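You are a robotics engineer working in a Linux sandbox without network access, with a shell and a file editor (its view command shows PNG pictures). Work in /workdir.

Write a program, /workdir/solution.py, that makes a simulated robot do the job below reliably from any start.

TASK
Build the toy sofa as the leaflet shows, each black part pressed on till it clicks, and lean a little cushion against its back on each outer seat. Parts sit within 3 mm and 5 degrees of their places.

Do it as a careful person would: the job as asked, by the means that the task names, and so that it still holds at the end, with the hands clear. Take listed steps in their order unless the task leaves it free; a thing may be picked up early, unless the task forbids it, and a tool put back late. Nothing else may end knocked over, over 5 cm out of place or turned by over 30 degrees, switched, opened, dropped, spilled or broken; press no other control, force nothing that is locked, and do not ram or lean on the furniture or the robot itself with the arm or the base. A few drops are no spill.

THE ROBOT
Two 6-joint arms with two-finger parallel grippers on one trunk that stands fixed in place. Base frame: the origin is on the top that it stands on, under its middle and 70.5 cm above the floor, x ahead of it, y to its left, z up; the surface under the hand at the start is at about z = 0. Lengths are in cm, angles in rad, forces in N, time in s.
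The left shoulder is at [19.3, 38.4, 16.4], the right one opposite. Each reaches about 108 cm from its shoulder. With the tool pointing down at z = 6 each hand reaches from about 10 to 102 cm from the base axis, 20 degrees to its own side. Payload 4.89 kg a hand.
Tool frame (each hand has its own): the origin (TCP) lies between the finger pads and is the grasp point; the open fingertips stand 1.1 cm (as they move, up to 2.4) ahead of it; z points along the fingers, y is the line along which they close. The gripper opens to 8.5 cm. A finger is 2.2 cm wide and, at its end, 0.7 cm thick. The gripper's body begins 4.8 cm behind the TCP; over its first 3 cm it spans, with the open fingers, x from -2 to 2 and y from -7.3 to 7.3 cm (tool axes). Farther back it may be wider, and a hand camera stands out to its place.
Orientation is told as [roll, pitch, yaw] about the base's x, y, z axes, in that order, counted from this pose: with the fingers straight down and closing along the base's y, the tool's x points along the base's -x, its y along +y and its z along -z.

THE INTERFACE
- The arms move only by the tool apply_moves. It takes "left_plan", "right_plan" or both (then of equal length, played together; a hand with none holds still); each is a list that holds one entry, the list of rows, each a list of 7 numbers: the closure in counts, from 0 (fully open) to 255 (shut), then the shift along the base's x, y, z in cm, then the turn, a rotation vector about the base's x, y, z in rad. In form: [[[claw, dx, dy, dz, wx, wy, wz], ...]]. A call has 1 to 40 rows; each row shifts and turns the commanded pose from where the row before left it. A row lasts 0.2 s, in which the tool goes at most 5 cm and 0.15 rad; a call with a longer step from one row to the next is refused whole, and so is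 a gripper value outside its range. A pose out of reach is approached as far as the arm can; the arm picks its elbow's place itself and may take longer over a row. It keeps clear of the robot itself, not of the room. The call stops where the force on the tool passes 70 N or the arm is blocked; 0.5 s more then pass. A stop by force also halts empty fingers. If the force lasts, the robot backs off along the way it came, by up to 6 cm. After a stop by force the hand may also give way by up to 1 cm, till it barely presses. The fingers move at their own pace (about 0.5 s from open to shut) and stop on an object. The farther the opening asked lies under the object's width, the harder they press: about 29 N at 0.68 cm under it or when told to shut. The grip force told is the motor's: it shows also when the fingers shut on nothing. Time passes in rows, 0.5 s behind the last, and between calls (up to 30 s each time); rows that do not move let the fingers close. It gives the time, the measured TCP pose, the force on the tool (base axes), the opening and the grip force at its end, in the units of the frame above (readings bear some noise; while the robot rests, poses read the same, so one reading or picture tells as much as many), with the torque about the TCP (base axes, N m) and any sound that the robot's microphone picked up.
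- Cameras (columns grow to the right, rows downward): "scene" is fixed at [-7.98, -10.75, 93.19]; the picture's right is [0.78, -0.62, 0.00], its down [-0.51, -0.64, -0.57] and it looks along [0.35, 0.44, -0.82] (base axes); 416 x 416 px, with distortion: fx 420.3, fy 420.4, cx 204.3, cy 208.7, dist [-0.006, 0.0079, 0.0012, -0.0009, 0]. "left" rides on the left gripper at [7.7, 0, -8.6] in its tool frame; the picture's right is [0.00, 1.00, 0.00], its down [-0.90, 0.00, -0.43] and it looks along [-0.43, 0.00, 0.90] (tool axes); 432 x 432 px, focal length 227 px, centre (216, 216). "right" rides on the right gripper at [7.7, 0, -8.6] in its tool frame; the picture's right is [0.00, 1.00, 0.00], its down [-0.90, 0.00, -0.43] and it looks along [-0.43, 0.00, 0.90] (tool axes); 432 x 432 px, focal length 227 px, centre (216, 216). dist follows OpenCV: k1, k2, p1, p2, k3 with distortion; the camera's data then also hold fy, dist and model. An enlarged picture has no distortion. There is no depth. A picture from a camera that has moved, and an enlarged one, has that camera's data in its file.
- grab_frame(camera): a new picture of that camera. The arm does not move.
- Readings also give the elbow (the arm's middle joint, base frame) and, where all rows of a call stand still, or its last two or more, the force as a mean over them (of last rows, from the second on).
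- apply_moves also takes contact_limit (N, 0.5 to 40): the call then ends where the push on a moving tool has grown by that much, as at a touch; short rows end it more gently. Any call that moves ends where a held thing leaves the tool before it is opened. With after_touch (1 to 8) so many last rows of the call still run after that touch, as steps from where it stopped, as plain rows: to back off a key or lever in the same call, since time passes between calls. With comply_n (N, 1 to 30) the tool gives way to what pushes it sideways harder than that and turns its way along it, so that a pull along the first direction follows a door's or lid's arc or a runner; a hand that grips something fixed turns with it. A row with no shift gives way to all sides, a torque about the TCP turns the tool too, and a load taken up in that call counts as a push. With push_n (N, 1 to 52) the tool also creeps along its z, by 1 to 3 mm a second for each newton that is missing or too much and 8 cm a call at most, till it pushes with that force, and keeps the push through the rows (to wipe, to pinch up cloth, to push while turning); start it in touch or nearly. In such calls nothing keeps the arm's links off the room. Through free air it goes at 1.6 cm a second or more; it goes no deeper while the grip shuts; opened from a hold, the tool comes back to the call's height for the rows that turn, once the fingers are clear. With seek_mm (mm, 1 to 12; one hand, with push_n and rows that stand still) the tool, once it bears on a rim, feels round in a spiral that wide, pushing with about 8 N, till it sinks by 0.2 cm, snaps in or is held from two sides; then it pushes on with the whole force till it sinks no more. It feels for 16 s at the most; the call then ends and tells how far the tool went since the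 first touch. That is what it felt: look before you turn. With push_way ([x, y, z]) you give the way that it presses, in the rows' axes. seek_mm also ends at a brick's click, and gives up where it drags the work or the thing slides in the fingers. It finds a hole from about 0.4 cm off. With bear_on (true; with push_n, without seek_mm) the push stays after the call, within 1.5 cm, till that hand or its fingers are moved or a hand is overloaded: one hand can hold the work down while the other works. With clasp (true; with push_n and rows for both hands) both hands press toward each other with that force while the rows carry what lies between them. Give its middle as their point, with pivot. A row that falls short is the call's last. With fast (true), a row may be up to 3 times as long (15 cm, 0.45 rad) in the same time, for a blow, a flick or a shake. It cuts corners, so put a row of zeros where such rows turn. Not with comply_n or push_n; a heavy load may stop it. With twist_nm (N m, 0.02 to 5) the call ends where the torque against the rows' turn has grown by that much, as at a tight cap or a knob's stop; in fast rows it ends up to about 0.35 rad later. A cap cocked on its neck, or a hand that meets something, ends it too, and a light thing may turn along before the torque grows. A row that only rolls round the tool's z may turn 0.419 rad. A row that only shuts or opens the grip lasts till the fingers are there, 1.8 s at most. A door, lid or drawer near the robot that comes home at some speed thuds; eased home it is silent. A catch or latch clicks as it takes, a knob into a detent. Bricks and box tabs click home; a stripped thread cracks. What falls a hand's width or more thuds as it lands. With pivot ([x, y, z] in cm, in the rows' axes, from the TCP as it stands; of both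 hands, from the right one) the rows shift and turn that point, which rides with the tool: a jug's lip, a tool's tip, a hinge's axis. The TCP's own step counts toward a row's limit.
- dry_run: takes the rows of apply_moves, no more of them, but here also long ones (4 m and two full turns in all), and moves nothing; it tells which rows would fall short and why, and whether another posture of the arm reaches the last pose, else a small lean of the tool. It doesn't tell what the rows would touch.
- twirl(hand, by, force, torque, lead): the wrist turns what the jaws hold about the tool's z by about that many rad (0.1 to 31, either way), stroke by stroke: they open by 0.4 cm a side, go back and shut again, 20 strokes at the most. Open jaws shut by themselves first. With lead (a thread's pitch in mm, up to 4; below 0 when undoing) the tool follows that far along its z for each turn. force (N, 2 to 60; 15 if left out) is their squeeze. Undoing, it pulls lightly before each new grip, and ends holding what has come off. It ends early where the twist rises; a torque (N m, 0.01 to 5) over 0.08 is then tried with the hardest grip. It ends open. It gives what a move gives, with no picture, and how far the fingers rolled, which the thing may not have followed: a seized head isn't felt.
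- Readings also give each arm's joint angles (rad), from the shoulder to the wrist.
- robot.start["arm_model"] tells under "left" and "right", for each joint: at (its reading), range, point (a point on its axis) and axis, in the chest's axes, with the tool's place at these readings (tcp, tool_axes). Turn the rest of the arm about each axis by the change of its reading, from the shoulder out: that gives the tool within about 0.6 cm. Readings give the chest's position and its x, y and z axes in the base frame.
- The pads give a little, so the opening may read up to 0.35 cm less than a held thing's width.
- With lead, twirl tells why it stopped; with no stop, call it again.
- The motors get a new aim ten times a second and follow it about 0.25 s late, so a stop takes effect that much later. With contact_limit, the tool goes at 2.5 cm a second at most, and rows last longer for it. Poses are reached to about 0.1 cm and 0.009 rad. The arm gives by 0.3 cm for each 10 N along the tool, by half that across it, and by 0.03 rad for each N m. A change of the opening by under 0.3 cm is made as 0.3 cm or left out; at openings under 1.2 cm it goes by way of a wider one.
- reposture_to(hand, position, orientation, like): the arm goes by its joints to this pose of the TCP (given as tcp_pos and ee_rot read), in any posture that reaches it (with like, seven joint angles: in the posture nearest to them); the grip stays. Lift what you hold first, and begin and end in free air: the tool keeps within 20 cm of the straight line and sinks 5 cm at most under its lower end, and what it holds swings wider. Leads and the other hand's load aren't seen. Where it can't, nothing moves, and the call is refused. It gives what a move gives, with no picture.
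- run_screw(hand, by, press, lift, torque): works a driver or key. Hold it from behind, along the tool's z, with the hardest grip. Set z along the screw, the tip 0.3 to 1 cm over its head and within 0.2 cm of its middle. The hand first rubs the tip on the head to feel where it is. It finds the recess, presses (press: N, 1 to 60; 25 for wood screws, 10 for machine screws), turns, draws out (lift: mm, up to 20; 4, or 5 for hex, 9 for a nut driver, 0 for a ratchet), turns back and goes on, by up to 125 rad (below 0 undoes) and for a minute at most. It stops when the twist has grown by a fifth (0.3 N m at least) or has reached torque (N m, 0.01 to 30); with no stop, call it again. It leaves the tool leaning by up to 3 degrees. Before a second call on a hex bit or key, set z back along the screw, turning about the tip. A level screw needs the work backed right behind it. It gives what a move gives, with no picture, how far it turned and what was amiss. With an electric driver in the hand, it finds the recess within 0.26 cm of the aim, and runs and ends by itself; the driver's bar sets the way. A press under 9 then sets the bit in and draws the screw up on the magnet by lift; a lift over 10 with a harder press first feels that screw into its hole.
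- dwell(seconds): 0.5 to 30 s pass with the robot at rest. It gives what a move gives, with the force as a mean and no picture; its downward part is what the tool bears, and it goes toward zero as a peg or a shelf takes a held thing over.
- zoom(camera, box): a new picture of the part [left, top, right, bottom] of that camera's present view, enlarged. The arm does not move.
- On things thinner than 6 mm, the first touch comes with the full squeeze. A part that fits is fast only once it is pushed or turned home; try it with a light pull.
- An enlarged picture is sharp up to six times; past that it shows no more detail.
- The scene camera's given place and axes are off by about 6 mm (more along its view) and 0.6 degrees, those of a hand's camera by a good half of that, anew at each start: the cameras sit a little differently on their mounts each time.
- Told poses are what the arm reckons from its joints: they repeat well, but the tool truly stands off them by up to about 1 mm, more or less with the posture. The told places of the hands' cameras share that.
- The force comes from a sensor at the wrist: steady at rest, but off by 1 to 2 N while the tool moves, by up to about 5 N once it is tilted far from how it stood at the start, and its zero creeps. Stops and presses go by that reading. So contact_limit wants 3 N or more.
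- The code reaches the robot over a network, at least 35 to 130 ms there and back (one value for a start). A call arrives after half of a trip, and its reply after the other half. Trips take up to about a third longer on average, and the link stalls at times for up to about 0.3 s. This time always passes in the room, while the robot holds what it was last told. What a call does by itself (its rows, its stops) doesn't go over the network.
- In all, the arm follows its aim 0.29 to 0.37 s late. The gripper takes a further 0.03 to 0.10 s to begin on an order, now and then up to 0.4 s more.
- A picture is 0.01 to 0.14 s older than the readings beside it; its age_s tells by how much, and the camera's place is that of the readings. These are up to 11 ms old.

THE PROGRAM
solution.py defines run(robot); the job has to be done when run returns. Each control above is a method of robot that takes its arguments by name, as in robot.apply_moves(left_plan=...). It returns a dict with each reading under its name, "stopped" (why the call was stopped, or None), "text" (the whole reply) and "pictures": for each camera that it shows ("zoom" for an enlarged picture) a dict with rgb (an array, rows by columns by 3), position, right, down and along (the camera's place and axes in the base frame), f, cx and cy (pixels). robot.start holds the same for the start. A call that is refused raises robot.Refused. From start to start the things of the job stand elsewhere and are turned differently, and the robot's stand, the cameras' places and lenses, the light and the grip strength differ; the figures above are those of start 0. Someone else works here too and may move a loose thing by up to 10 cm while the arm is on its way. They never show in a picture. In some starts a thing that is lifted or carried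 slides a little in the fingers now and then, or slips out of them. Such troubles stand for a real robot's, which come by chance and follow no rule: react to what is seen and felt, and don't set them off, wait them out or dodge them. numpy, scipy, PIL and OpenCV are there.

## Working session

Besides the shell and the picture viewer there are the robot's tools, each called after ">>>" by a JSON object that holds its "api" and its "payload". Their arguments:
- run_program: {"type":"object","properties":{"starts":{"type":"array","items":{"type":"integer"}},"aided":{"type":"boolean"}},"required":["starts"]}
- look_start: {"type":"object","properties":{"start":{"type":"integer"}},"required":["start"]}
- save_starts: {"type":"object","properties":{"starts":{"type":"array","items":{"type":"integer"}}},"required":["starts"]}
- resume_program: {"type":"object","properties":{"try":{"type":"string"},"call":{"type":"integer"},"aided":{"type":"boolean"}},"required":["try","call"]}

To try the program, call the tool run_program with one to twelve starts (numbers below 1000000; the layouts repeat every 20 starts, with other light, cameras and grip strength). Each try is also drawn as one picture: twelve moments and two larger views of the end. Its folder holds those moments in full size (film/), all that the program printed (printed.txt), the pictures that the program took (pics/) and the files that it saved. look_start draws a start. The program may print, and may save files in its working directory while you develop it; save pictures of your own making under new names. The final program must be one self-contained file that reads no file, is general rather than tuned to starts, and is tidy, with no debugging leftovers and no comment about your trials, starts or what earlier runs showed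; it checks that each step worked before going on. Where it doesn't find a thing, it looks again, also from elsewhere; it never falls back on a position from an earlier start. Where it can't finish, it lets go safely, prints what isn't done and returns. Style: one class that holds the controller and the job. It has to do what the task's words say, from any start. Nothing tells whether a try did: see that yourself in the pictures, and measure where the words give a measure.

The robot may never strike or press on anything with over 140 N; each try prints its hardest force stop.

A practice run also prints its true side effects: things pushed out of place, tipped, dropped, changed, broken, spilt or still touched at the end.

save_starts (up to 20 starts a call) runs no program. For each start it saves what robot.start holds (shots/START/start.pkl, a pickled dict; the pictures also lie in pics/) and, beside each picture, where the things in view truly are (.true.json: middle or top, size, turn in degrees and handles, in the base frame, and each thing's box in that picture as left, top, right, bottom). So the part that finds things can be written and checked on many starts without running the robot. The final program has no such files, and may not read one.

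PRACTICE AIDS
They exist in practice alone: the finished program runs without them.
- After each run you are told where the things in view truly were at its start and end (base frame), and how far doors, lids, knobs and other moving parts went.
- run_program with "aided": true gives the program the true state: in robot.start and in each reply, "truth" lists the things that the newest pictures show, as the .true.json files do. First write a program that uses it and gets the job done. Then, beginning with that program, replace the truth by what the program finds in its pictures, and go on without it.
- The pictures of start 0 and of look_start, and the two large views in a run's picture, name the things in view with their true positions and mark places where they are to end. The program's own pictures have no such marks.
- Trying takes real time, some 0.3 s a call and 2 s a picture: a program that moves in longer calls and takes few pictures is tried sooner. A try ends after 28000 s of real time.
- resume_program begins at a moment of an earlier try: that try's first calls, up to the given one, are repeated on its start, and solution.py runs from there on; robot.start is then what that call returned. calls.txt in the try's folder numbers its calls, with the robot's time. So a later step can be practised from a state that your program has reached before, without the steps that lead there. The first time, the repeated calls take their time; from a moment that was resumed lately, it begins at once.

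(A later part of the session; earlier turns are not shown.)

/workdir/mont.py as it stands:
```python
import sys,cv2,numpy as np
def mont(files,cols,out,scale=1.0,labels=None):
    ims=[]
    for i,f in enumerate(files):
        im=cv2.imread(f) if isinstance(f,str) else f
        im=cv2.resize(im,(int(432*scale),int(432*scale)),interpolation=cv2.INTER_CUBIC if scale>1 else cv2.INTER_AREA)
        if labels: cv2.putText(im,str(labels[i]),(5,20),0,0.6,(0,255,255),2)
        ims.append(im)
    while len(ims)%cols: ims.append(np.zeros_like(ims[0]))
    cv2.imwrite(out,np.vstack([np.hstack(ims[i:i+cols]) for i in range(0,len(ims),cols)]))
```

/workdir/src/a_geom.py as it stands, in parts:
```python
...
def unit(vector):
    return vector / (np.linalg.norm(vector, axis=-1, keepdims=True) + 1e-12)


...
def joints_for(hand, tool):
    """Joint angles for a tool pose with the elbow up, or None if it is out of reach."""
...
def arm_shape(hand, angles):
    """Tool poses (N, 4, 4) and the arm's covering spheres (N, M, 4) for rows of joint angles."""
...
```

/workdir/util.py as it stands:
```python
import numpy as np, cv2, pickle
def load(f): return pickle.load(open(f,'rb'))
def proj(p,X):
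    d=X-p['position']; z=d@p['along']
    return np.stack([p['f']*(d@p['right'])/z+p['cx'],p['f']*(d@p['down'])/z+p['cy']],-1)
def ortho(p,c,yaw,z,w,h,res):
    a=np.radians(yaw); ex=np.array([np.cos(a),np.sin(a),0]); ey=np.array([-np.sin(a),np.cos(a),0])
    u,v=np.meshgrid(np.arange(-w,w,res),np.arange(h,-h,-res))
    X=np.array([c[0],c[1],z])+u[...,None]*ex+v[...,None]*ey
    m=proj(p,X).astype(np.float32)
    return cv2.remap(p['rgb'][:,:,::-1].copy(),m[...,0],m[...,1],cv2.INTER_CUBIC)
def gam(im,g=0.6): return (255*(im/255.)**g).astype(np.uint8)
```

```bash
cd /workdir && ls start0/pics && python3 -c "
import pickle
d=pickle.load(open('data/3.pkl','rb'))
for t in d['truth']: print(t)
for s in d['shots']: print(s['hand'],s['tag'],round(s['data']['f']),s['tool'][:3,3].round(1), list(s['data'].keys()))
" | cut -c1-330
```

```text
000_left.json
000_left.png
000_right.json
000_right.png
000_scene.json
000_scene.png
{'name': 'toy sofa frame', 'centre': [30.8, -0.3, 1.8], 'size': [22.2, 9.4, 3.5], 'yaw': -90.0, 'tilt': 0, 'foot_top_z': [0.0, 3.5]}
{'name': 'toy cushion', 'centre': [43.4, -18.0, 2.8], 'size': [4.6, 4.6, 1.5], 'yaw': -91.0, 'tilt': 90, 'foot_top_z': [0.5, 5.1]}
{'name': 'toy cushion', 'centre': [43.3, -25.4, 2.8], 'size': [4.6, 4.6, 1.5], 'yaw': -91.0, 'tilt': 90, 'foot_top_z': [0.5, 5.1]}
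{'name': 'toy sofa seat', 'centre': [20.6, -24.9, 1.5], 'size': [5.6, 5.6, 2.0], 'yaw': 91.0, 'tilt': 0, 'foot_top_z': [0.5, 2.5]}
{'name': 'toy sofa seat', 'centre': [27.9, -20.1, 1.5], 'size': [5.6, 5.6, 2.0], 'yaw': -90.0, 'tilt': 0, 'foot_top_z': [0.5, 2.5]}
{'name': 'toy sofa seat', 'centre': [37.3, -24.9, 1.5], 'size': [5.6, 5.6, 2.0], 'yaw': -80.0, 'tilt': 0, 'foot_top_z': [0.5, 2.5]}
{'name': 'toy sofa back', 'centre': [29.1, 31.0, 4.2], 'size': [22.2, 2.2, 7.4], 'yaw': -93.0, 'tilt': 0, 'foot_top_z': [0.5, 7.9]}
{'name': 'toy head roll', 'centre': [21.4, 26.6, 1.7], 'size': [5.2, 2.2, 2.4], 'yaw': 178.0, 'tilt': 0, 'foot_top_z': [0.5, 2.9]}
{'name': 'grey plush raccoon', 'centre': [66.9, 27.6, 9.0], 'corners': [[73.1, 31.5, 12.8], [61.2, 35.9, 3.1], [58.7, 23.9, 2.9], [69.3, 16.3, 16.7]], 'top_z': 20.7}
{'name': 'green and orange spiky ball', 'centre': [52.9, 31.9, 5.9], 'size': [10.9, 10.9, 10.9], 'yaw': 11.0, 'tilt': 20, 'foot_top_z': [-1.5, 13.2]}
{'name': 'teal fish ball', 'centre': [42.8, 33.4, 5.2], 'size': [9.5, 9.5, 9.5], 'yaw': -90.0, 'tilt': 0, 'foot_top_z': [0.4, 9.9]}
{'name': 'clear scalloped dish', 'centre': [48.1, 35.8, 1.5], 'size': [22.6, 22.6, 3.0], 'yaw': -90.0, 'tilt': 0, 'foot_top_z': [0.0, 3.0]}
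{'name': 'pink and blue spiky ball', 'centre': [48.5, 41.9, 5.9], 'size': [10.9, 10.9, 10.9], 'yaw': 13.0, 'tilt': 83, 'foot_top_z': [-0.4, 12.1]}
{'name': 'yellow stacking ring', 'centre': [45.0, -37.5, 6.1], 'size': [8.4, 8.4, 1.8], 'yaw': -90.0, 'tilt': 0, 'foot_top_z': [5.2, 7.0]}
{'name': 'toy sofa leaflet', 'centre': [61.5, -6.2, 13.3], 'size': [42.0, 19.3, 26.5], 'yaw': -88.0, 'tilt': 0, 'foot_top_z': [0.0, 26.5]}
{'name': 'orange stacking ring', 'centre': [45.0, -37.5, 4.3], 'size': [9.6, 9.6, 1.8], 'yaw': -90.0, 'tilt': 0, 'foot_top_z': [3.4, 5.2]}
{'name': 'toy sofa arm', 'centre': [16.0, 9.9, 1.1], 'size': [2.2, 6.6, 4.6], 'yaw': 178.0, 'tilt': 90, 'foot_top_z': [0.0, 2.2]}
{'name': 'toy sofa arm', 'centre': [4.7, 12.5, 1.1], 'size': [2.2, 6.6, 4.6], 'yaw': -126.0, 'tilt': 90, 'foot_top_z': [0.0, 2.2]}
{'name': 'tray of sofa arms', 'centre': [24.1, 31.3, 0.7], 'size': [27.0, 18.0, 1.4], 'yaw': -93.0, 'tilt': 0, 'foot_top_z': [0.0, 1.4]}
{'name': 'red stacking ring', 'centre': [45.0, -37.5, 2.5], 'size': [10.8, 10.8, 1.8], 'yaw': -90.0, 'tilt': 0, 'foot_top_z': [1.6, 3.4]}
{'name': 'tray of sofa seats', 'centre': [30.8, -21.6, 0.8], 'size': [15.0, 32.0, 1.6], 'yaw': -91.0, 'tilt': 0, 'foot_top_z': [0.0, 1.6]}
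{'name': 'ring stacker', 'centre': [45.0, -37.5, 7.2], 'size': [12.0, 12.0, 14.3], 'yaw': -90.0, 'tilt': 0, 'foot_top_z': [0.0, 14.3]}
{'name': 'green stacking ring', 'centre': [31.5, -36.5, 0.9], 'size': [7.2, 7.2, 1.8], 'yaw': -90.0, 'tilt': 0, 'foot_top_z': [0.0, 1.8]}
{'name': 'blue stacking ring', 'centre': [23.5, -42.0, 0.9], 'size': [6.0, 6.0, 1.8], 'yaw': -90.0, 'tilt': 0, 'foot_top_z': [0.0, 1.8]}
{'name': 'red cube block', 'centre': [28.0, -49.0, 1.6], 'size': [3.2, 3.2, 3.2], 'yaw': -90.0, 'tilt': 0, 'foot_top_z': [0.0, 3.2]}
{'name': 'shape sorter lid', 'centre': [41.3, -56.5, 8.9], 'moves': 'turns', 'axis': [0.0, 1.0, 0.0], 'pivot': [49.2, -56.5, 8.6], 'now': -0.0, 'shut_open': [0.0, 115.0]}
left survey 227 [42. 32. 38.] ['position', 'right', 'down', 'along', 'f', 'cx', 'cy', 'age_s', 'rgb']
left survey 227 [30. 36. 38.] ['position', 'right', 'down', 'along', 'f', 'cx', 'cy', 'age_s', 'rgb']
left survey 227 [29.  35.  38.1] ['position', 'right', 'down', 'along', 'f', 'cx', 'cy', 'age_s', 'rgb']
right survey 227 [44.9 10.  38. ] ['position', 'right', 'down', 'along', 'f', 'cx', 'cy', 'age_s', 'rgb']
right survey 227 [24.  8. 38.] ['position', 'right', 'down', 'along', 'f', 'cx', 'cy', 'age_s', 'rgb']
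right survey 227 [ 24. -18.  38.] ['position', 'right', 'down', 'along', 'f', 'cx', 'cy', 'age_s', 'rgb']
right survey 227 [ 45. -18.  38.] ['position', 'right', 'down', 'along', 'f', 'cx', 'cy', 'age_s', 'rgb']
right ('toy cushion', [43.3, -25.4, 2.8]) 878 [ 43.8 -24.3  15.4] ['position', 'right', 'down', 'along', 'f', 'cx', 'cy', 'age_s', 'rgb']
right ('toy cushion', [43.3, -25.4, 2.8]) 917 [ 42.3 -26.   15.4] ['position', 'right', 'down', 'along', 'f', 'cx', 'cy', 'age_s', 'rgb']
right ('toy sofa seat', [20.6, -24.9, 1.5]) 839 [ 19.5 -24.7  14.1] ['position', 'right', 'down', 'along', 'f', 'cx', 'cy', 'age_s', 'rgb']
right ('toy sofa seat', [20.6, -24.9, 1.5]) 728 [ 21.4 -25.7  14.1] ['position', 'right', 'down', 'along', 'f', 'cx', 'cy', 'age_s', 'rgb']
right ('toy sofa seat', [37.3, -24.9, 1.5]) 770 [ 36.7 -24.   14.2] ['position', 'right', 'down', 'along', 'f', 'cx', 'cy', 'age_s', 'rgb']
right ('toy sofa seat', [37.3, -24.9, 1.5]) 910 [ 37.3 -26.1  14. ] ['position', 'right', 'down', 'along', 'f', 'cx', 'cy', 'age_s', 'rgb']
right ('toy sofa seat', [27.9, -20.1, 1.5]) 923 [ 29.1 -20.   14.1] ['position', 'right', 'down', 'along', 'f', 'cx', 'cy', 'age_s', 'rgb']
right ('toy sofa seat', [27.9, -20.1, 1.5]) 752 [ 27.  -19.4  14. ] ['position', 'right', 'down', 'along', 'f', 'cx', 'cy', 'age_s', 'rgb']
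right ('toy cushion', [43.4, -18.0, 2.8]) 951 [ 43.4 -19.2  15.5] ['position', 'right', 'down', 'along', 'f', 'cx', 'cy', 'age_s', 'rgb']
right ('toy cushion', [43.4, -18.0, 2.8]) 873 [ 44.  -16.9  15.4] ['position', 'right', 'down', 'along', 'f', 'cx', 'cy', 'age_s', 'rgb']
right ('toy sofa frame', [30.8, -0.3, 1.8]) 375 [31.6  0.2 20.4] ['position', 'right', 'down', 'along', 'f', 'cx', 'cy', 'age_s', 'rgb']
right ('toy sofa frame', [30.8, -0.3, 1.8]) 374 [29.9 -0.3 20.4] ['position', 'right', 'down', 'along', 'f', 'cx', 'cy', 'age_s', 'rgb']
right ('toy sofa arm', [16.0, 9.9, 1.1]) 722 [15.2 10.7 13.8] ['position', 'right', 'down', 'along', 'f', 'cx', 'cy', 'age_s', 'rgb']
right ('toy sofa arm', [16.0, 9.9, 1.1]) 759 [16.3  8.8 13.7] ['position', 'right', 'down', 'along', 'f', 'cx', 'cy', 'age_s', 'rgb']
left ('toy sofa arm', [4.7, 12.5, 1.1]) 733 [ 5.8 12.6 13.7] ['position', 'right', 'down', 'along', 'f', 'cx', 'cy', 'age_s', 'rgb']
left ('toy sofa arm', [4.7, 12.5, 1.1]) 830 [ 3.7 13.  13.7] ['position', 'right', 'down', 'along', 'f', 'cx', 'cy', 'age_s', 'rgb']
left ('toy head roll', [21.4, 26.6, 1.7]) 950 [ 4.4 13.1 14. ] ['position', 'right', 'down', 'along', 'f', 'cx', 'cy', 'age_s', 'rgb']
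left ('toy head roll', [21.4, 26.6, 1.7]) 963 [ 5.2 13.3 14.1] ['position', 'right', 'down', 'along', 'f', 'cx', 'cy', 'age_s', 'rgb']
left ('toy sofa back', [29.1, 31.0, 4.2]) 429 [29.7 31.7 22.8] ['position', 'right', 'down', 'along', 'f', 'cx', 'cy', 'age_s', 'rgb']
left ('toy sofa back', [29.1, 31.0, 4.2]) 383 [28.2 30.8 22.7] ['position', 'right', 'down', 'along', 'f', 'cx', 'cy', 'age_s', 'rgb']
```

View /workdir/start0/pics/000_scene.png

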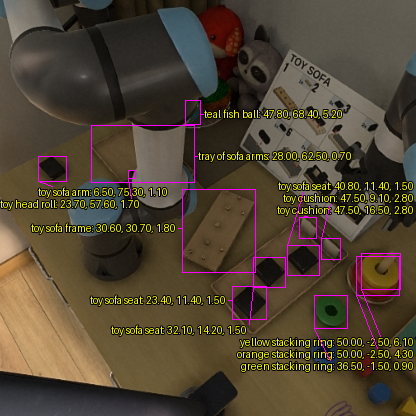

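```bash
cd /workdir && cat runs/006_start3/log.txt | cut -c1-220; tail -20 runs/006_start3/calls.txt | cut -c1-200; grep -h '^ok' runs/00[567]*/log.txt | grep -v 'None' | cut -c1-250 | head -20
```

```text
ok left 5 [0.055 0.004] None every row is in reach
ok left 13 [0.024 0.006] None every row is in reach
ok left 13 [0.066 0.009] None every row is in reach
ok right 14 [0.097 0.005] None every row is in reach
ok right 6 [0.067 0.003] None every row is in reach
ok right 9 [0.047 0.003] None every row is in reach
ok right 6 [0.081 0.007] None every row is in reach
ok left 3 [0.077 0.   ] None every row is in reach
ok right 16 [0.031 0.004] None every row is in reach
ok right 21 [0.082 0.007] None every row is in reach
ok right 7 [0.049 0.004] None every row is in reach
ok right 21 [0.099 0.001] None every row is in reach
ok right 26 [0.094 0.003] None every row is in reach
ok right 21 [0.126 0.005] None every row is in reach
ok right 12 [0.037 0.003] None every row is in reach
ok right 29 [0.169 0.005] None every row is in reach
ok right 16 [0.115 0.006] None every row is in reach
ok right 29 [0.122 0.006] None every row is in reach
ok right 20 [0.096 0.008] None every row is in reach
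ok right 21 [0.094 0.008] None every row is in reach
ok right 30 [0.055 0.006] None every row is in reach
ok right 21 [0.077 0.004] None every row is in reach
ok right 21 [0.085 0.002] None every row is in reach
ok left 25 [0.076 0.005] None every row is in reach
ok left 21 [0.074 0.006] None every row is in reach
ok left 15 [21.986  0.579] stopped in row 2 (left hand): the arm was blocked (forearm on something outside); the commanded pose is now the measured one every row is in reach
ok left 16 [20.188  1.974] stopped in row 3 (left hand): the arm was blocked; the commanded pose is now the measured one every row is in reach
ok left 10 [0.041 0.006] None every row is in reach
ok left 29 [0.061 0.011] None every row is in reach
ok left 22 [0.051 0.009] None every row is in reach
70 107.7 s dry_run
71 113.8 s apply_moves
72 113.9 s zoom
73 114.0 s dry_run
74 119.3 s apply_moves
75 119.4 s zoom
76 119.5 s dry_run
77 120.5 s apply_moves
78 120.6 s zoom
79 120.7 s dry_run
80 121.7 s apply_moves
81 121.8 s zoom
82 121.9 s dry_run
83 125.0 s apply_moves
84 125.0 s zoom
85 125.2 s dry_run
86 132.1 s apply_moves
87 132.1 s zoom
88 132.2 s dry_run
89 137.7 s apply_moves
ok left 15 [21.986  0.579] stopped in row 2 (left hand): the arm was blocked (forearm on something outside); the commanded pose is now the measured one every row is in reach
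ok left 16 [20.188  1.974] stopped in row 3 (left hand): the arm was blocked; the commanded pose is now the measured one every row is in reach
ok left 18 [23.638  1.512] stopped in row 5 (left hand): the arm was blocked; the commanded pose is now the measured one every row is in reach
ok left 17 [24.584  1.103] stopped in row 2 (left hand): the arm was blocked; the commanded pose is now the measured one every row is in reach
```

```bash
cd /workdir && grep -l 'blocked' runs/00[567]*/log.txt; for f in $(grep -l 'blocked' runs/00[567]*/log.txt); do echo $f; grep -n -B2 -A3 blocked $f | cut -c1-170; ls $(dirname $f); done; cat runs/006_start3/printed.txt | head -20
```

```text
runs/006_start3/log.txt
runs/006_start8/log.txt
runs/006_start3/log.txt
24-ok left 25 [0.076 0.005] None every row is in reach
25-ok left 21 [0.074 0.006] None every row is in reach
26:ok left 15 [21.986  0.579] stopped in row 2 (left hand): the arm was blocked (forearm on something outside); the commanded pose is now the measured one every row is in
27:ok left 16 [20.188  1.974] stopped in row 3 (left hand): the arm was blocked; the commanded pose is now the measured one every row is in reach
28-ok left 10 [0.041 0.006] None every row is in reach
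29-ok left 29 [0.061 0.011] None every row is in reach
30-ok left 22 [0.051 0.009] None every row is in reach
calls.txt
data.pkl
film
film.png
log.txt
pics
printed.txt
solution.py
runs/006_start8/log.txt
24-ok left 21 [0.156 0.008] None every row is in reach
25-dry left [22. 30. 14.] left hand would fall short: row 27 (row 27: the arm would meet the robot's body; short by 1.9 cm and 0.0 rad; no clear posture reaches the last 
26:ok left 18 [23.638  1.512] stopped in row 5 (left hand): the arm was blocked; the commanded pose is now the measured one every row is in reach
27:ok left 17 [24.584  1.103] stopped in row 2 (left hand): the arm was blocked; the commanded pose is now the measured one every row is in reach
28-ok left 12 [0.042 0.005] None every row is in reach
29-ok left 29 [0.111 0.009] None every row is in reach
30-dry left [24. 39. 14.] left hand would fall short: row 15, 16, 17, 18, 19, 20 (row 15: the arm would meet the robot's body; short by 0.3 cm and 0.07 rad; no clear post
calls.txt
data.pkl
film
film.png
log.txt
pics
printed.txt
solution.py
[] 10
```

```bash
cd /workdir && cat > t1.py <<'E'
exec(open('src/a_geom.py').read())
import pickle
np.set_printoptions(precision=2,suppress=True,linewidth=150)
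for n in (3,8):
    d=pickle.load(open(f'data/{n}.pkl','rb'))
    for s in d['shots']:
        if s['hand']=='left' and s['tag']!='survey':
            q=joints_for('left',s['tool'])
            print(n,s['tag'],s['tool'][:3,3],s['tool'][:3,2],q)
            if q is not None:
                sp=arm_shape('left',q)[1][0]
                print('   elbow',sp[11],sp[13],'fore',sp[14],sp[19],'wrist',sp[20],sp[22])
E
python3 t1.py
```

```text
3 ('toy sofa arm', [4.7, 12.5, 1.1]) [ 5.85 12.57 13.74] [-0.  0. -1.] [ 1.1  -0.48  2.47  1.99  1.57 -2.05]
   elbow [-15.15  53.09  54.17   6.2 ] [-3.75 58.91 54.17  6.  ] fore [-1.16 54.5  51.85  4.6 ] [10.42 31.79 40.28  4.6 ] wrist [14.25 28.02 37.96  4.5 ] [ 1.43 21.48 37.96  4.5 ]
3 ('toy sofa arm', [4.7, 12.5, 1.1]) [ 3.72 13.01 13.71] [-0. -0. -1.] [ 1.17 -0.49  2.48  1.99  1.57  0.64]
   elbow [-14.61  55.03  53.85   6.2 ] [-2.84 60.08 53.85  6.  ] fore [-0.55 55.49 51.57  4.6 ] [ 9.53 31.99 40.17  4.6 ] wrist [13.11 27.96 37.9   4.5 ] [-0.12 22.28 37.9   4.5 ]
3 ('toy head roll', [21.4, 26.6, 1.7]) [ 4.38 13.13 13.97] [-0. -0. -1.] [ 1.14 -0.5   2.48  1.98  1.57  0.6 ]
   elbow [-15.07  54.82  53.66   6.2 ] [-3.44 60.16 53.66  6.  ] fore [-1.02 55.61 51.45  4.6 ] [ 9.71 32.24 40.38  4.6 ] wrist [13.4  28.27 38.17  4.5 ] [ 0.32 22.26 38.17  4.5 ]
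3 ('toy head roll', [21.4, 26.6, 1.7]) [ 5.19 13.31 14.07] [-0.01 -0.   -1.  ] [ 1.11 -0.51  2.48  1.97  1.56  0.63]
   elbow [-15.69  54.48  53.42   6.2 ] [-4.24 60.21 53.42  6.  ] fore [-1.66 55.73 51.26  4.6 ] [ 9.91 32.64 40.43  4.6 ] wrist [13.74 28.79 38.27  4.5 ] [ 0.86 22.34 38.27  4.5 ]
3 ('toy sofa back', [29.1, 31.0, 4.2]) [29.69 31.68 22.75] [ 0.    0.01 -1.  ] [-0.13 -0.69  2.32  1.63  1.58  0.69]
   elbow [-19.01  24.88  49.24   6.2 ] [-20.63  37.58  49.24   6.  ] fore [-15.13  38.59  48.91   4.6 ] [12.6  42.14 47.27  4.6 ] wrist [17.93 44.54 46.94  4.5 ] [19.76 30.25 46.94  4.5 ]
3 ('toy sofa back', [29.1, 31.0, 4.2]) [28.2  30.78 22.73] [ 0.01  0.01 -1.  ] [-0.09 -0.73  2.33  1.61  1.58 -2.95]
   elbow [-20.91  25.59  48.08   6.2 ] [-22.11  38.33  48.08   6.  ] fore [-16.57  39.16  47.9    4.6 ] [11.29 41.8  47.02  4.6 ] wrist [16.7  44.02 46.85  4.5 ] [18.06 29.68 46.85  4.5 ]
8 ('toy sofa arm', [-1.8, 12.4, 1.1]) [-0.72 12.85 13.61] [-0.  0. -1.] [ 1.33 -0.46  2.47  2.01  1.57 -1.45]
   elbow [-11.84  56.87  54.57   6.2 ] [ 0.59 59.91 54.57  6.  ] fore [ 2.08 55.06 52.18  4.6 ] [ 8.1  30.47 40.22  4.6 ] wrist [10.95 25.96 37.83  4.5 ] [-3.03 22.54 37.83  4.5 ]
8 ('toy sofa arm', [-1.8, 12.4, 1.1]) [-2.9  12.58 13.88] [-0.  0. -1.] [ 1.41 -0.43  2.44  2.01  1.57  1.25]
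   elbow [-10.39  57.18  55.1    6.2 ] [ 2.25 59.2  55.1   6.  ] fore [ 3.34 54.26 52.67  4.6 ] [ 7.31 29.33 40.55  4.6 ] wrist [ 9.78 24.62 38.12  4.5 ] [-4.44 22.35 38.12  4.5 ]
8 ('toy head roll', [21.5, 29.1, 1.7]) [ 1.9  13.04 13.93] [ 0.02  0.02 -1.  ] [ 1.26 -0.47  2.46  1.99  1.6   0.84]
   elbow [-12.99  56.08  54.32   6.2 ] [-0.8  59.97 54.32  6.  ] fore [ 1.04 55.2  52.02  4.6 ] [ 8.82 30.89 40.51  4.6 ] wrist [11.99 26.55 38.21  4.5 ] [-1.72 22.16 38.21  4.5 ]
8 ('toy head roll', [21.5, 29.1, 1.7]) [ 2.43 11.82 14.24] [ 0.02  0.02 -1.  ] [ 1.26 -0.43  2.44  2.    1.6   0.85]
   elbow [-12.59  54.61  55.03   6.2 ] [-0.41 58.55 55.03  6.  ] fore [ 1.44 53.81 52.67  4.6 ] [ 9.26 29.65 40.88  4.6 ] wrist [12.45 25.34 38.52  4.5 ] [-1.25 20.91 38.52  4.5 ]
8 ('toy sofa back', [30.5, 29.5, 4.2]) [30.95 30.29 22.8 ] [-0.01  0.   -1.  ] [-0.07 -0.62  2.29  1.66  1.57  1.01]
   elbow [-17.79  26.55  50.93   6.2 ] [-18.66  39.32  50.93   6.  ] fore [-13.12  40.    50.37   4.6 ] [14.68 41.89 47.61  4.6 ] wrist [20.13 43.96 47.05  4.5 ] [21.1  29.6  47.05  4.5 ]
8 ('toy sofa back', [30.5, 29.5, 4.2]) [29.75 29.11 22.83] [-0.01  0.01 -1.  ] [-0.01 -0.64  2.3   1.65  1.58 -2.6 ]
   elbow [-19.13  27.83  50.52   6.2 ] [-19.32  40.63  50.52   6.  ] fore [-13.75  41.01  50.03   4.6 ] [14.14 41.42 47.58  4.6 ] wrist [19.7  43.2  47.09  4.5 ] [19.91 28.8  47.09  4.5 ]
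8 ('toy sofa arm', [24.9, 38.4, 1.6]) [26.93 38.22 14.18] [-0.25  0.03 -0.97] [-0.35 -0.58  2.46  1.66  1.68 -0.45]
   elbow [-11.23  21.09  51.94   6.2 ] [-15.58  33.13  51.94   6.  ] fore [-10.67  35.22  50.21   4.6 ] [14.37 44.28 41.57  4.6 ] wrist [18.8  47.7  39.85  4.5 ] [23.7  34.16 39.85  4.5 ]
8 ('toy sofa arm', [24.9, 38.4, 1.6]) [28.37 35.85 13.46] [-0.2   0.15 -0.97] [-0.14 -0.51  2.47  1.78  1.74  2.38]
   elbow [-12.51  25.42  53.54   6.2 ] [-14.32  38.1   53.54   6.  ] fore [-9.23 39.12 51.42  4.6 ] [16.42 42.78 40.81  4.6 ] wrist [21.31 45.19 38.68  4.5 ] [23.34 30.93 38.68  4.5 ]
```

View /workdir/runs/006_start3/film.png

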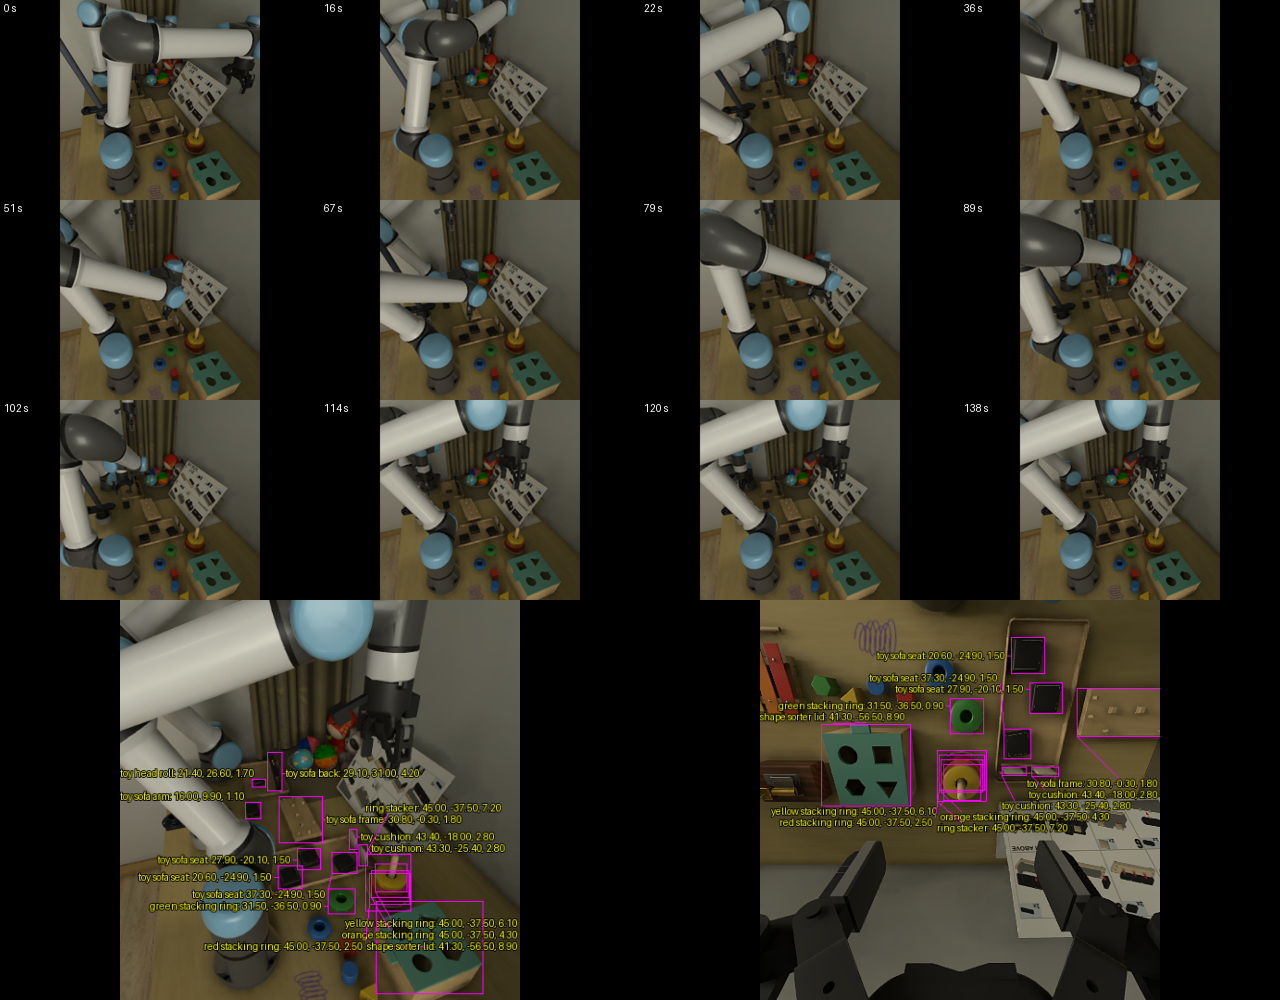

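```bash
cd /workdir
cat > t1.py <<'E'
import pickle,numpy as np,cv2
from mont import mont
from util import gam
ims=[];lab=[]
for n in (2,7,9):
    d=pickle.load(open(f'data/{n}.pkl','rb'))
    s=[s for s in d['shots'] if s['tag']=='survey']
    for i in (1,2,4,5):
        ims.append(gam(s[i]['data']['rgb'][:,:,::-1].copy(),.7)); lab.append(f'{n}.{i}')
mont(ims,4,'v/a.png',0.9,lab)
E
python3 t1.py
```

```text
(no output)
```

View /workdir/v/a.png

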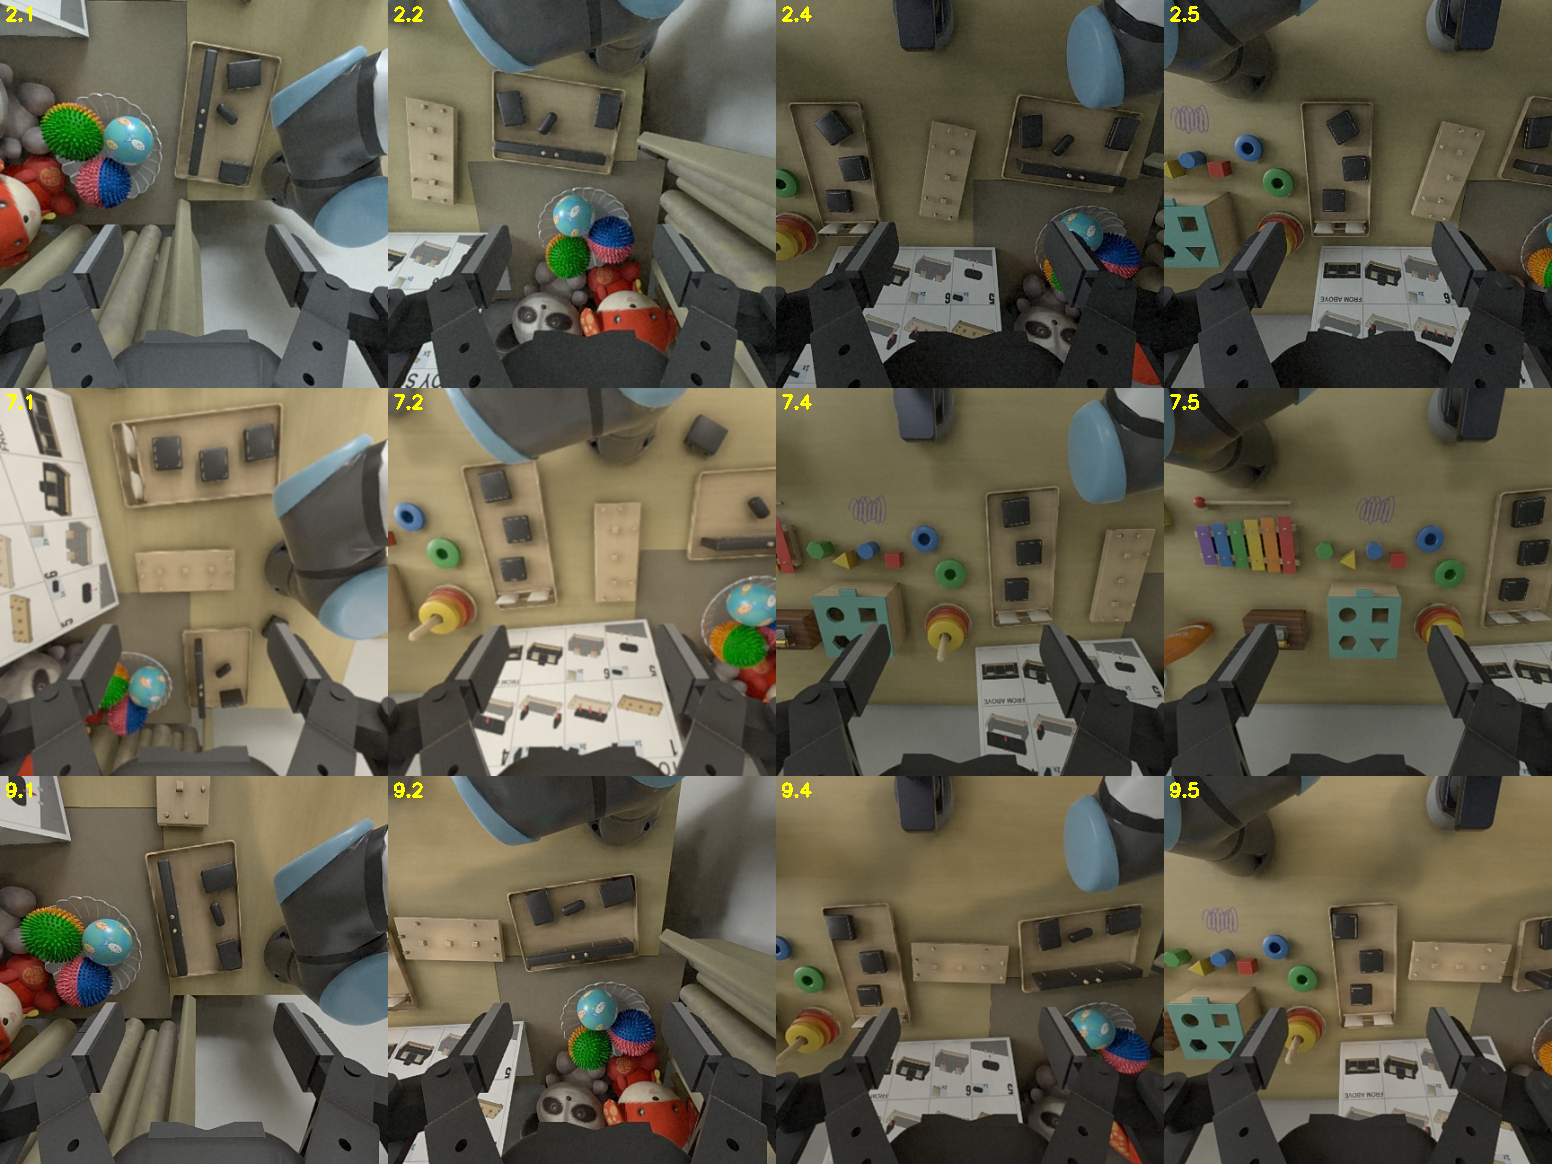

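```bash
cd /workdir && cat > t1.py <<'E'
import pickle,numpy as np,cv2
from mont import mont
from util import gam
ims=[];lab=[]
for n,want in ((2,'arm'),(7,'arm'),(9,'arm'),(4,'roll'),(11,'roll'),(2,'cushion'),(13,'seat'),(5,'back')):
    d=pickle.load(open(f'data/{n}.pkl','rb'))
    s=[s for s in d['shots'] if s['tag']!='survey' and want in s['tag'][0]]
    for x in s[:4 if want=='arm' else 2 if want!='roll' else 1]:
        ims.append(gam(x['data']['rgb'][:,:,::-1].copy(),.6)); lab.append(f'{n}')
mont(ims,5,'v/a.png',0.72,lab)
E
python3 t1.py
```

```text
(no output)
```

View /workdir/v/a.png

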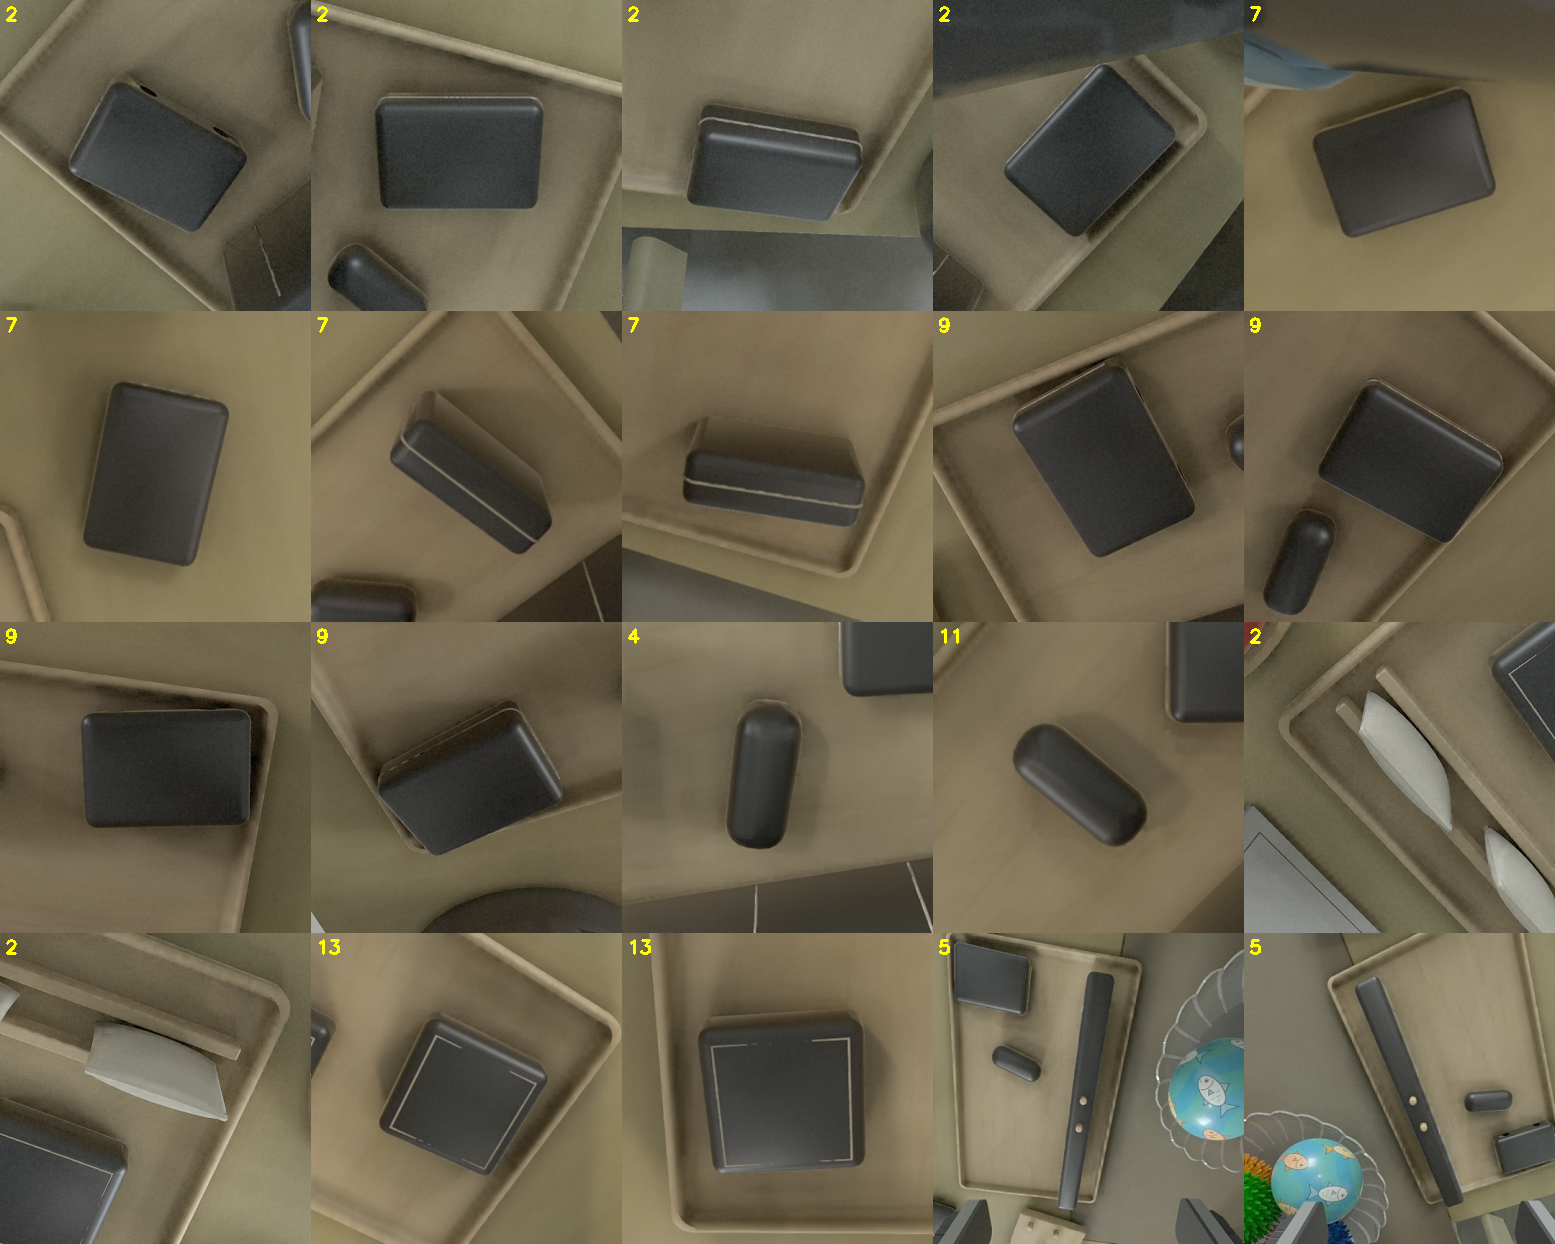

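```bash
cd /workdir && cat > t1.py <<'E'
exec(open('src/a_geom.py').read())
import pickle
from util import proj
np.set_printoptions(precision=2,suppress=True,linewidth=170)
D={}
for n in range(20):
    d=pickle.load(open(f'data/{n}.pkl','rb'))
    tr=[t for t in d['truth'] if t['name']=='tray of sofa arms'][0]; st=[t for t in d['truth'] if t['name']=='tray of sofa seats'][0]
    fr=[t for t in d['truth'] if 'frame' in t['name']][0]; di=[t for t in d['truth'] if 'dish' in t['name']][0]
    f=lambda t:'(%.0f,%.0f,%d%s)'%(t['centre'][0],t['centre'][1],t['yaw'],'L' if t['tilt'] else '')
    print(n,'dish',di['centre'][:2],'fr',f(fr),'tr',f(tr),'st',f(st),*[t['name'][-4:]+f(t) for t in d['truth'] if t['name'][-4:] in(' arm','back','roll')])
    for s in d['shots']:
        if s['tag']!='survey': continue
        p=s['data']; L=np.log(cv2.GaussianBlur(p['rgb'].astype(np.float32),(0,0),.7)+6)
        for t in d['truth']:
            k=t['name'].split()[-1]
            if k not in('seat','arm','roll','cushion','frame'): continue
            c=np.array(t['centre']); top=np.r_[c[:2],t['foot_top_z'][1]-(.8 if k=='cushion' else 1.1 if k=='frame' else .1)]
            if k=='frame': top[:2]+=2.9*np.array([np.cos(np.radians(t['yaw'])),np.sin(np.radians(t['yaw']))])
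            u=proj(p,top)
            if not(40<u[0]<390 and 110<u[1]<225): continue
            dd=s['spheres'][:,:3]-p['position']; ray=unit(top-p['position'])
            if (np.linalg.norm(np.cross(dd,ray),axis=1)-s['spheres'][:,3]).min()<2: continue
            an=np.arange(24)*np.pi/12; R=13 if k=='frame' else 5.5
            ring=proj(p,np.c_[c[0]+R*np.cos(an),c[1]+R*np.sin(an),0*an+1]).astype(int).clip(0,431)
            a=L[int(u[1]),int(u[0])]; b=np.median(L[ring[:,1],ring[:,0]],0)
            D.setdefault(k,[]).append(np.r_[a-b,(a-b)[2]-(a-b)[0],np.exp(b)-6])
for k in D: print(k,len(D[k])); print(np.percentile(D[k],[2,10,50,90,98],axis=0).T[:5])
E
python3 t1.py
```

```text
0 dish [53.1, 70.8] fr (31,31,-156) tr (28,62,-90) st (35,13,-90)  arm(6,75,-174L)  arm(23,45,-132L) back(33,62,-90) roll(24,58,127)
1 dish [48.1, 35.8] fr (24,-1,-135) tr (24,29,-89) st (30,-22,-90)  arm(23,35,85L)  arm(21,20,-99) back(29,29,-89) roll(20,26,43)
2 dish [48.1, 35.8] fr (30,2,168) tr (24,30,-98) st (30,-22,-90)  arm(21,40,-112L)  arm(20,21,-99L) back(28,29,-98) roll(23,28,-39)
3 dish [48.1, 35.8] fr (31,-0,-90) tr (24,31,-93) st (31,-22,-91) back(29,31,-93) roll(21,27,178)  arm(16,10,178L)  arm(5,12,-126L)
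4 dish [53.1, 35.8] fr (37,-2,-151) tr (28,26,-77) st (35,-21,-89)  arm(22,30,178L)  arm(27,17,-87) back(33,27,-77) roll(28,24,-5)
5 dish [53.1, 40.8] fr (32,7,-102) tr (30,34,-88) st (35,-17,-90)  arm(25,44,104L)  arm(17,15,77L) back(35,34,-88) roll(28,37,-16)
6 dish [53.1, 35.8] fr (37,3,-35) tr (30,29,-88) st (35,-22,-90)  arm(26,37,-80) back(34,29,-88)  arm(25,20,172L) roll(28,32,-65)
7 dish [48.1, 75.8] fr (32,43,2) tr (24,72,-87) st (29,20,-85)  arm(20,81,-79)  arm(9,58,156L) back(29,73,-87) roll(22,72,45)
8 dish [48.1, 35.8] fr (27,0,-162) tr (26,29,-87) st (30,-22,-90)  arm(25,38,157L)  arm(-2,12,-19L) back(30,30,-87) roll(22,29,-73)
9 dish [53.1, 40.8] fr (32,6,88) tr (29,34,-82) st (35,-16,-86)  arm(22,42,32L)  arm(25,26,-95L) back(34,34,-82) roll(25,33,-68)
10 dish [48.1, 35.8] fr (26,3,-169) tr (23,28,-90) st (30,-19,-95)  arm(20,20,32L)  arm(12,26,175) back(28,28,-90) roll(19,28,-76)
11 dish [53.1, 40.8] fr (35,3,-14) tr (28,37,-96) st (35,-16,-94)  arm(28,44,140L)  arm(27,15,-86L) back(33,36,-96) roll(26,36,-3)
12 dish [53.1, 60.8] fr (36,26,-9) tr (28,52,-87) st (34,4,-90)  arm(23,69,-93L)  arm(19,33,-94L) back(33,52,-87) roll(25,55,95)
13 dish [53.1, 40.8] fr (35,6,8) tr (30,33,-94) st (35,-14,-82)  arm(30,39,-56L)  arm(24,26,-16L) back(35,33,-94) roll(28,32,6)
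14 dish [53.1, 80.8] fr (34,42,0) tr (28,76,-83) st (36,24,-91)  arm(16,78,0)  arm(19,53,-156L) back(33,74,92) roll(27,73,137)
15 dish [48.1, 35.8] fr (27,-4,-168) tr (24,26,-97) st (29,-22,-89)  arm(22,38,85)  arm(22,17,147L) back(29,26,-97) roll(23,24,10)
16 dish [53.1, 40.8] fr (29,1,167) tr (29,33,-93) st (35,-17,-90)  arm(22,14,166L)  arm(24,43,-14L) back(34,33,-93) roll(25,34,-79)
17 dish [48.1, 75.8] fr (25,40,-73) tr (23,70,-87) st (30,18,-90)  arm(12,79,-165)  arm(21,77,-124L) back(28,71,-87) roll(23,69,-13)
18 dish [53.1, 40.8] fr (36,6,175) tr (28,32,-90) st (35,-15,-99)  arm(23,30,171L)  arm(10,19,-10L) back(35,31,91) roll(28,33,78)
19 dish [48.1, 35.8] fr (33,-2,20) tr (25,27,-92) st (30,-22,-90)  arm(24,36,-31L)  arm(12,11,-90L) back(30,27,-92) roll(23,24,-34)
seat 122
[[ -1.34  -1.25  -1.06  -0.83  -0.56]
 [ -1.19  -1.1   -0.92  -0.69  -0.39]
 [ -0.92  -0.82  -0.62  -0.37  -0.07]
 [  0.37   0.39   0.44   0.49   0.53]
 [ 53.96  62.99  80.67 102.24 121.93]]
frame 61
[[  0.19   0.21   0.31   0.4    0.49]
 [  0.15   0.17   0.28   0.38   0.45]
 [  0.22   0.26   0.36   0.46   0.52]
 [ -0.07   0.01   0.06   0.1    0.12]
 [ 55.29  65.79  80.07 110.06 133.69]]
arm 80
[[ -1.27  -1.2   -1.03  -0.82  -0.55]
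 [ -1.14  -1.08  -0.9   -0.68  -0.44]
 [ -0.84  -0.75  -0.59  -0.39  -0.2 ]
 [  0.32   0.37   0.45   0.5    0.55]
 [ 47.63  62.39  80.53 100.69 110.46]]
roll 54
[[ -1.41  -1.32  -1.19  -0.91  -0.59]
 [ -1.29  -1.2   -1.04  -0.8   -0.43]
 [ -1.1   -0.98  -0.8   -0.51  -0.12]
 [  0.26   0.3    0.4    0.46   0.48]
 [ 50.59  67.49  83.5  112.45 124.14]]
cushion 68
[[ 0.02  0.39  0.58  0.74  0.88]
 [ 0.06  0.44  0.68  0.84  1.01]
 [ 0.26  0.7   0.95  1.12  1.26]
 [ 0.19  0.28  0.36  0.4   0.42]
 [40.93 45.6  61.72 76.03 98.76]]
```

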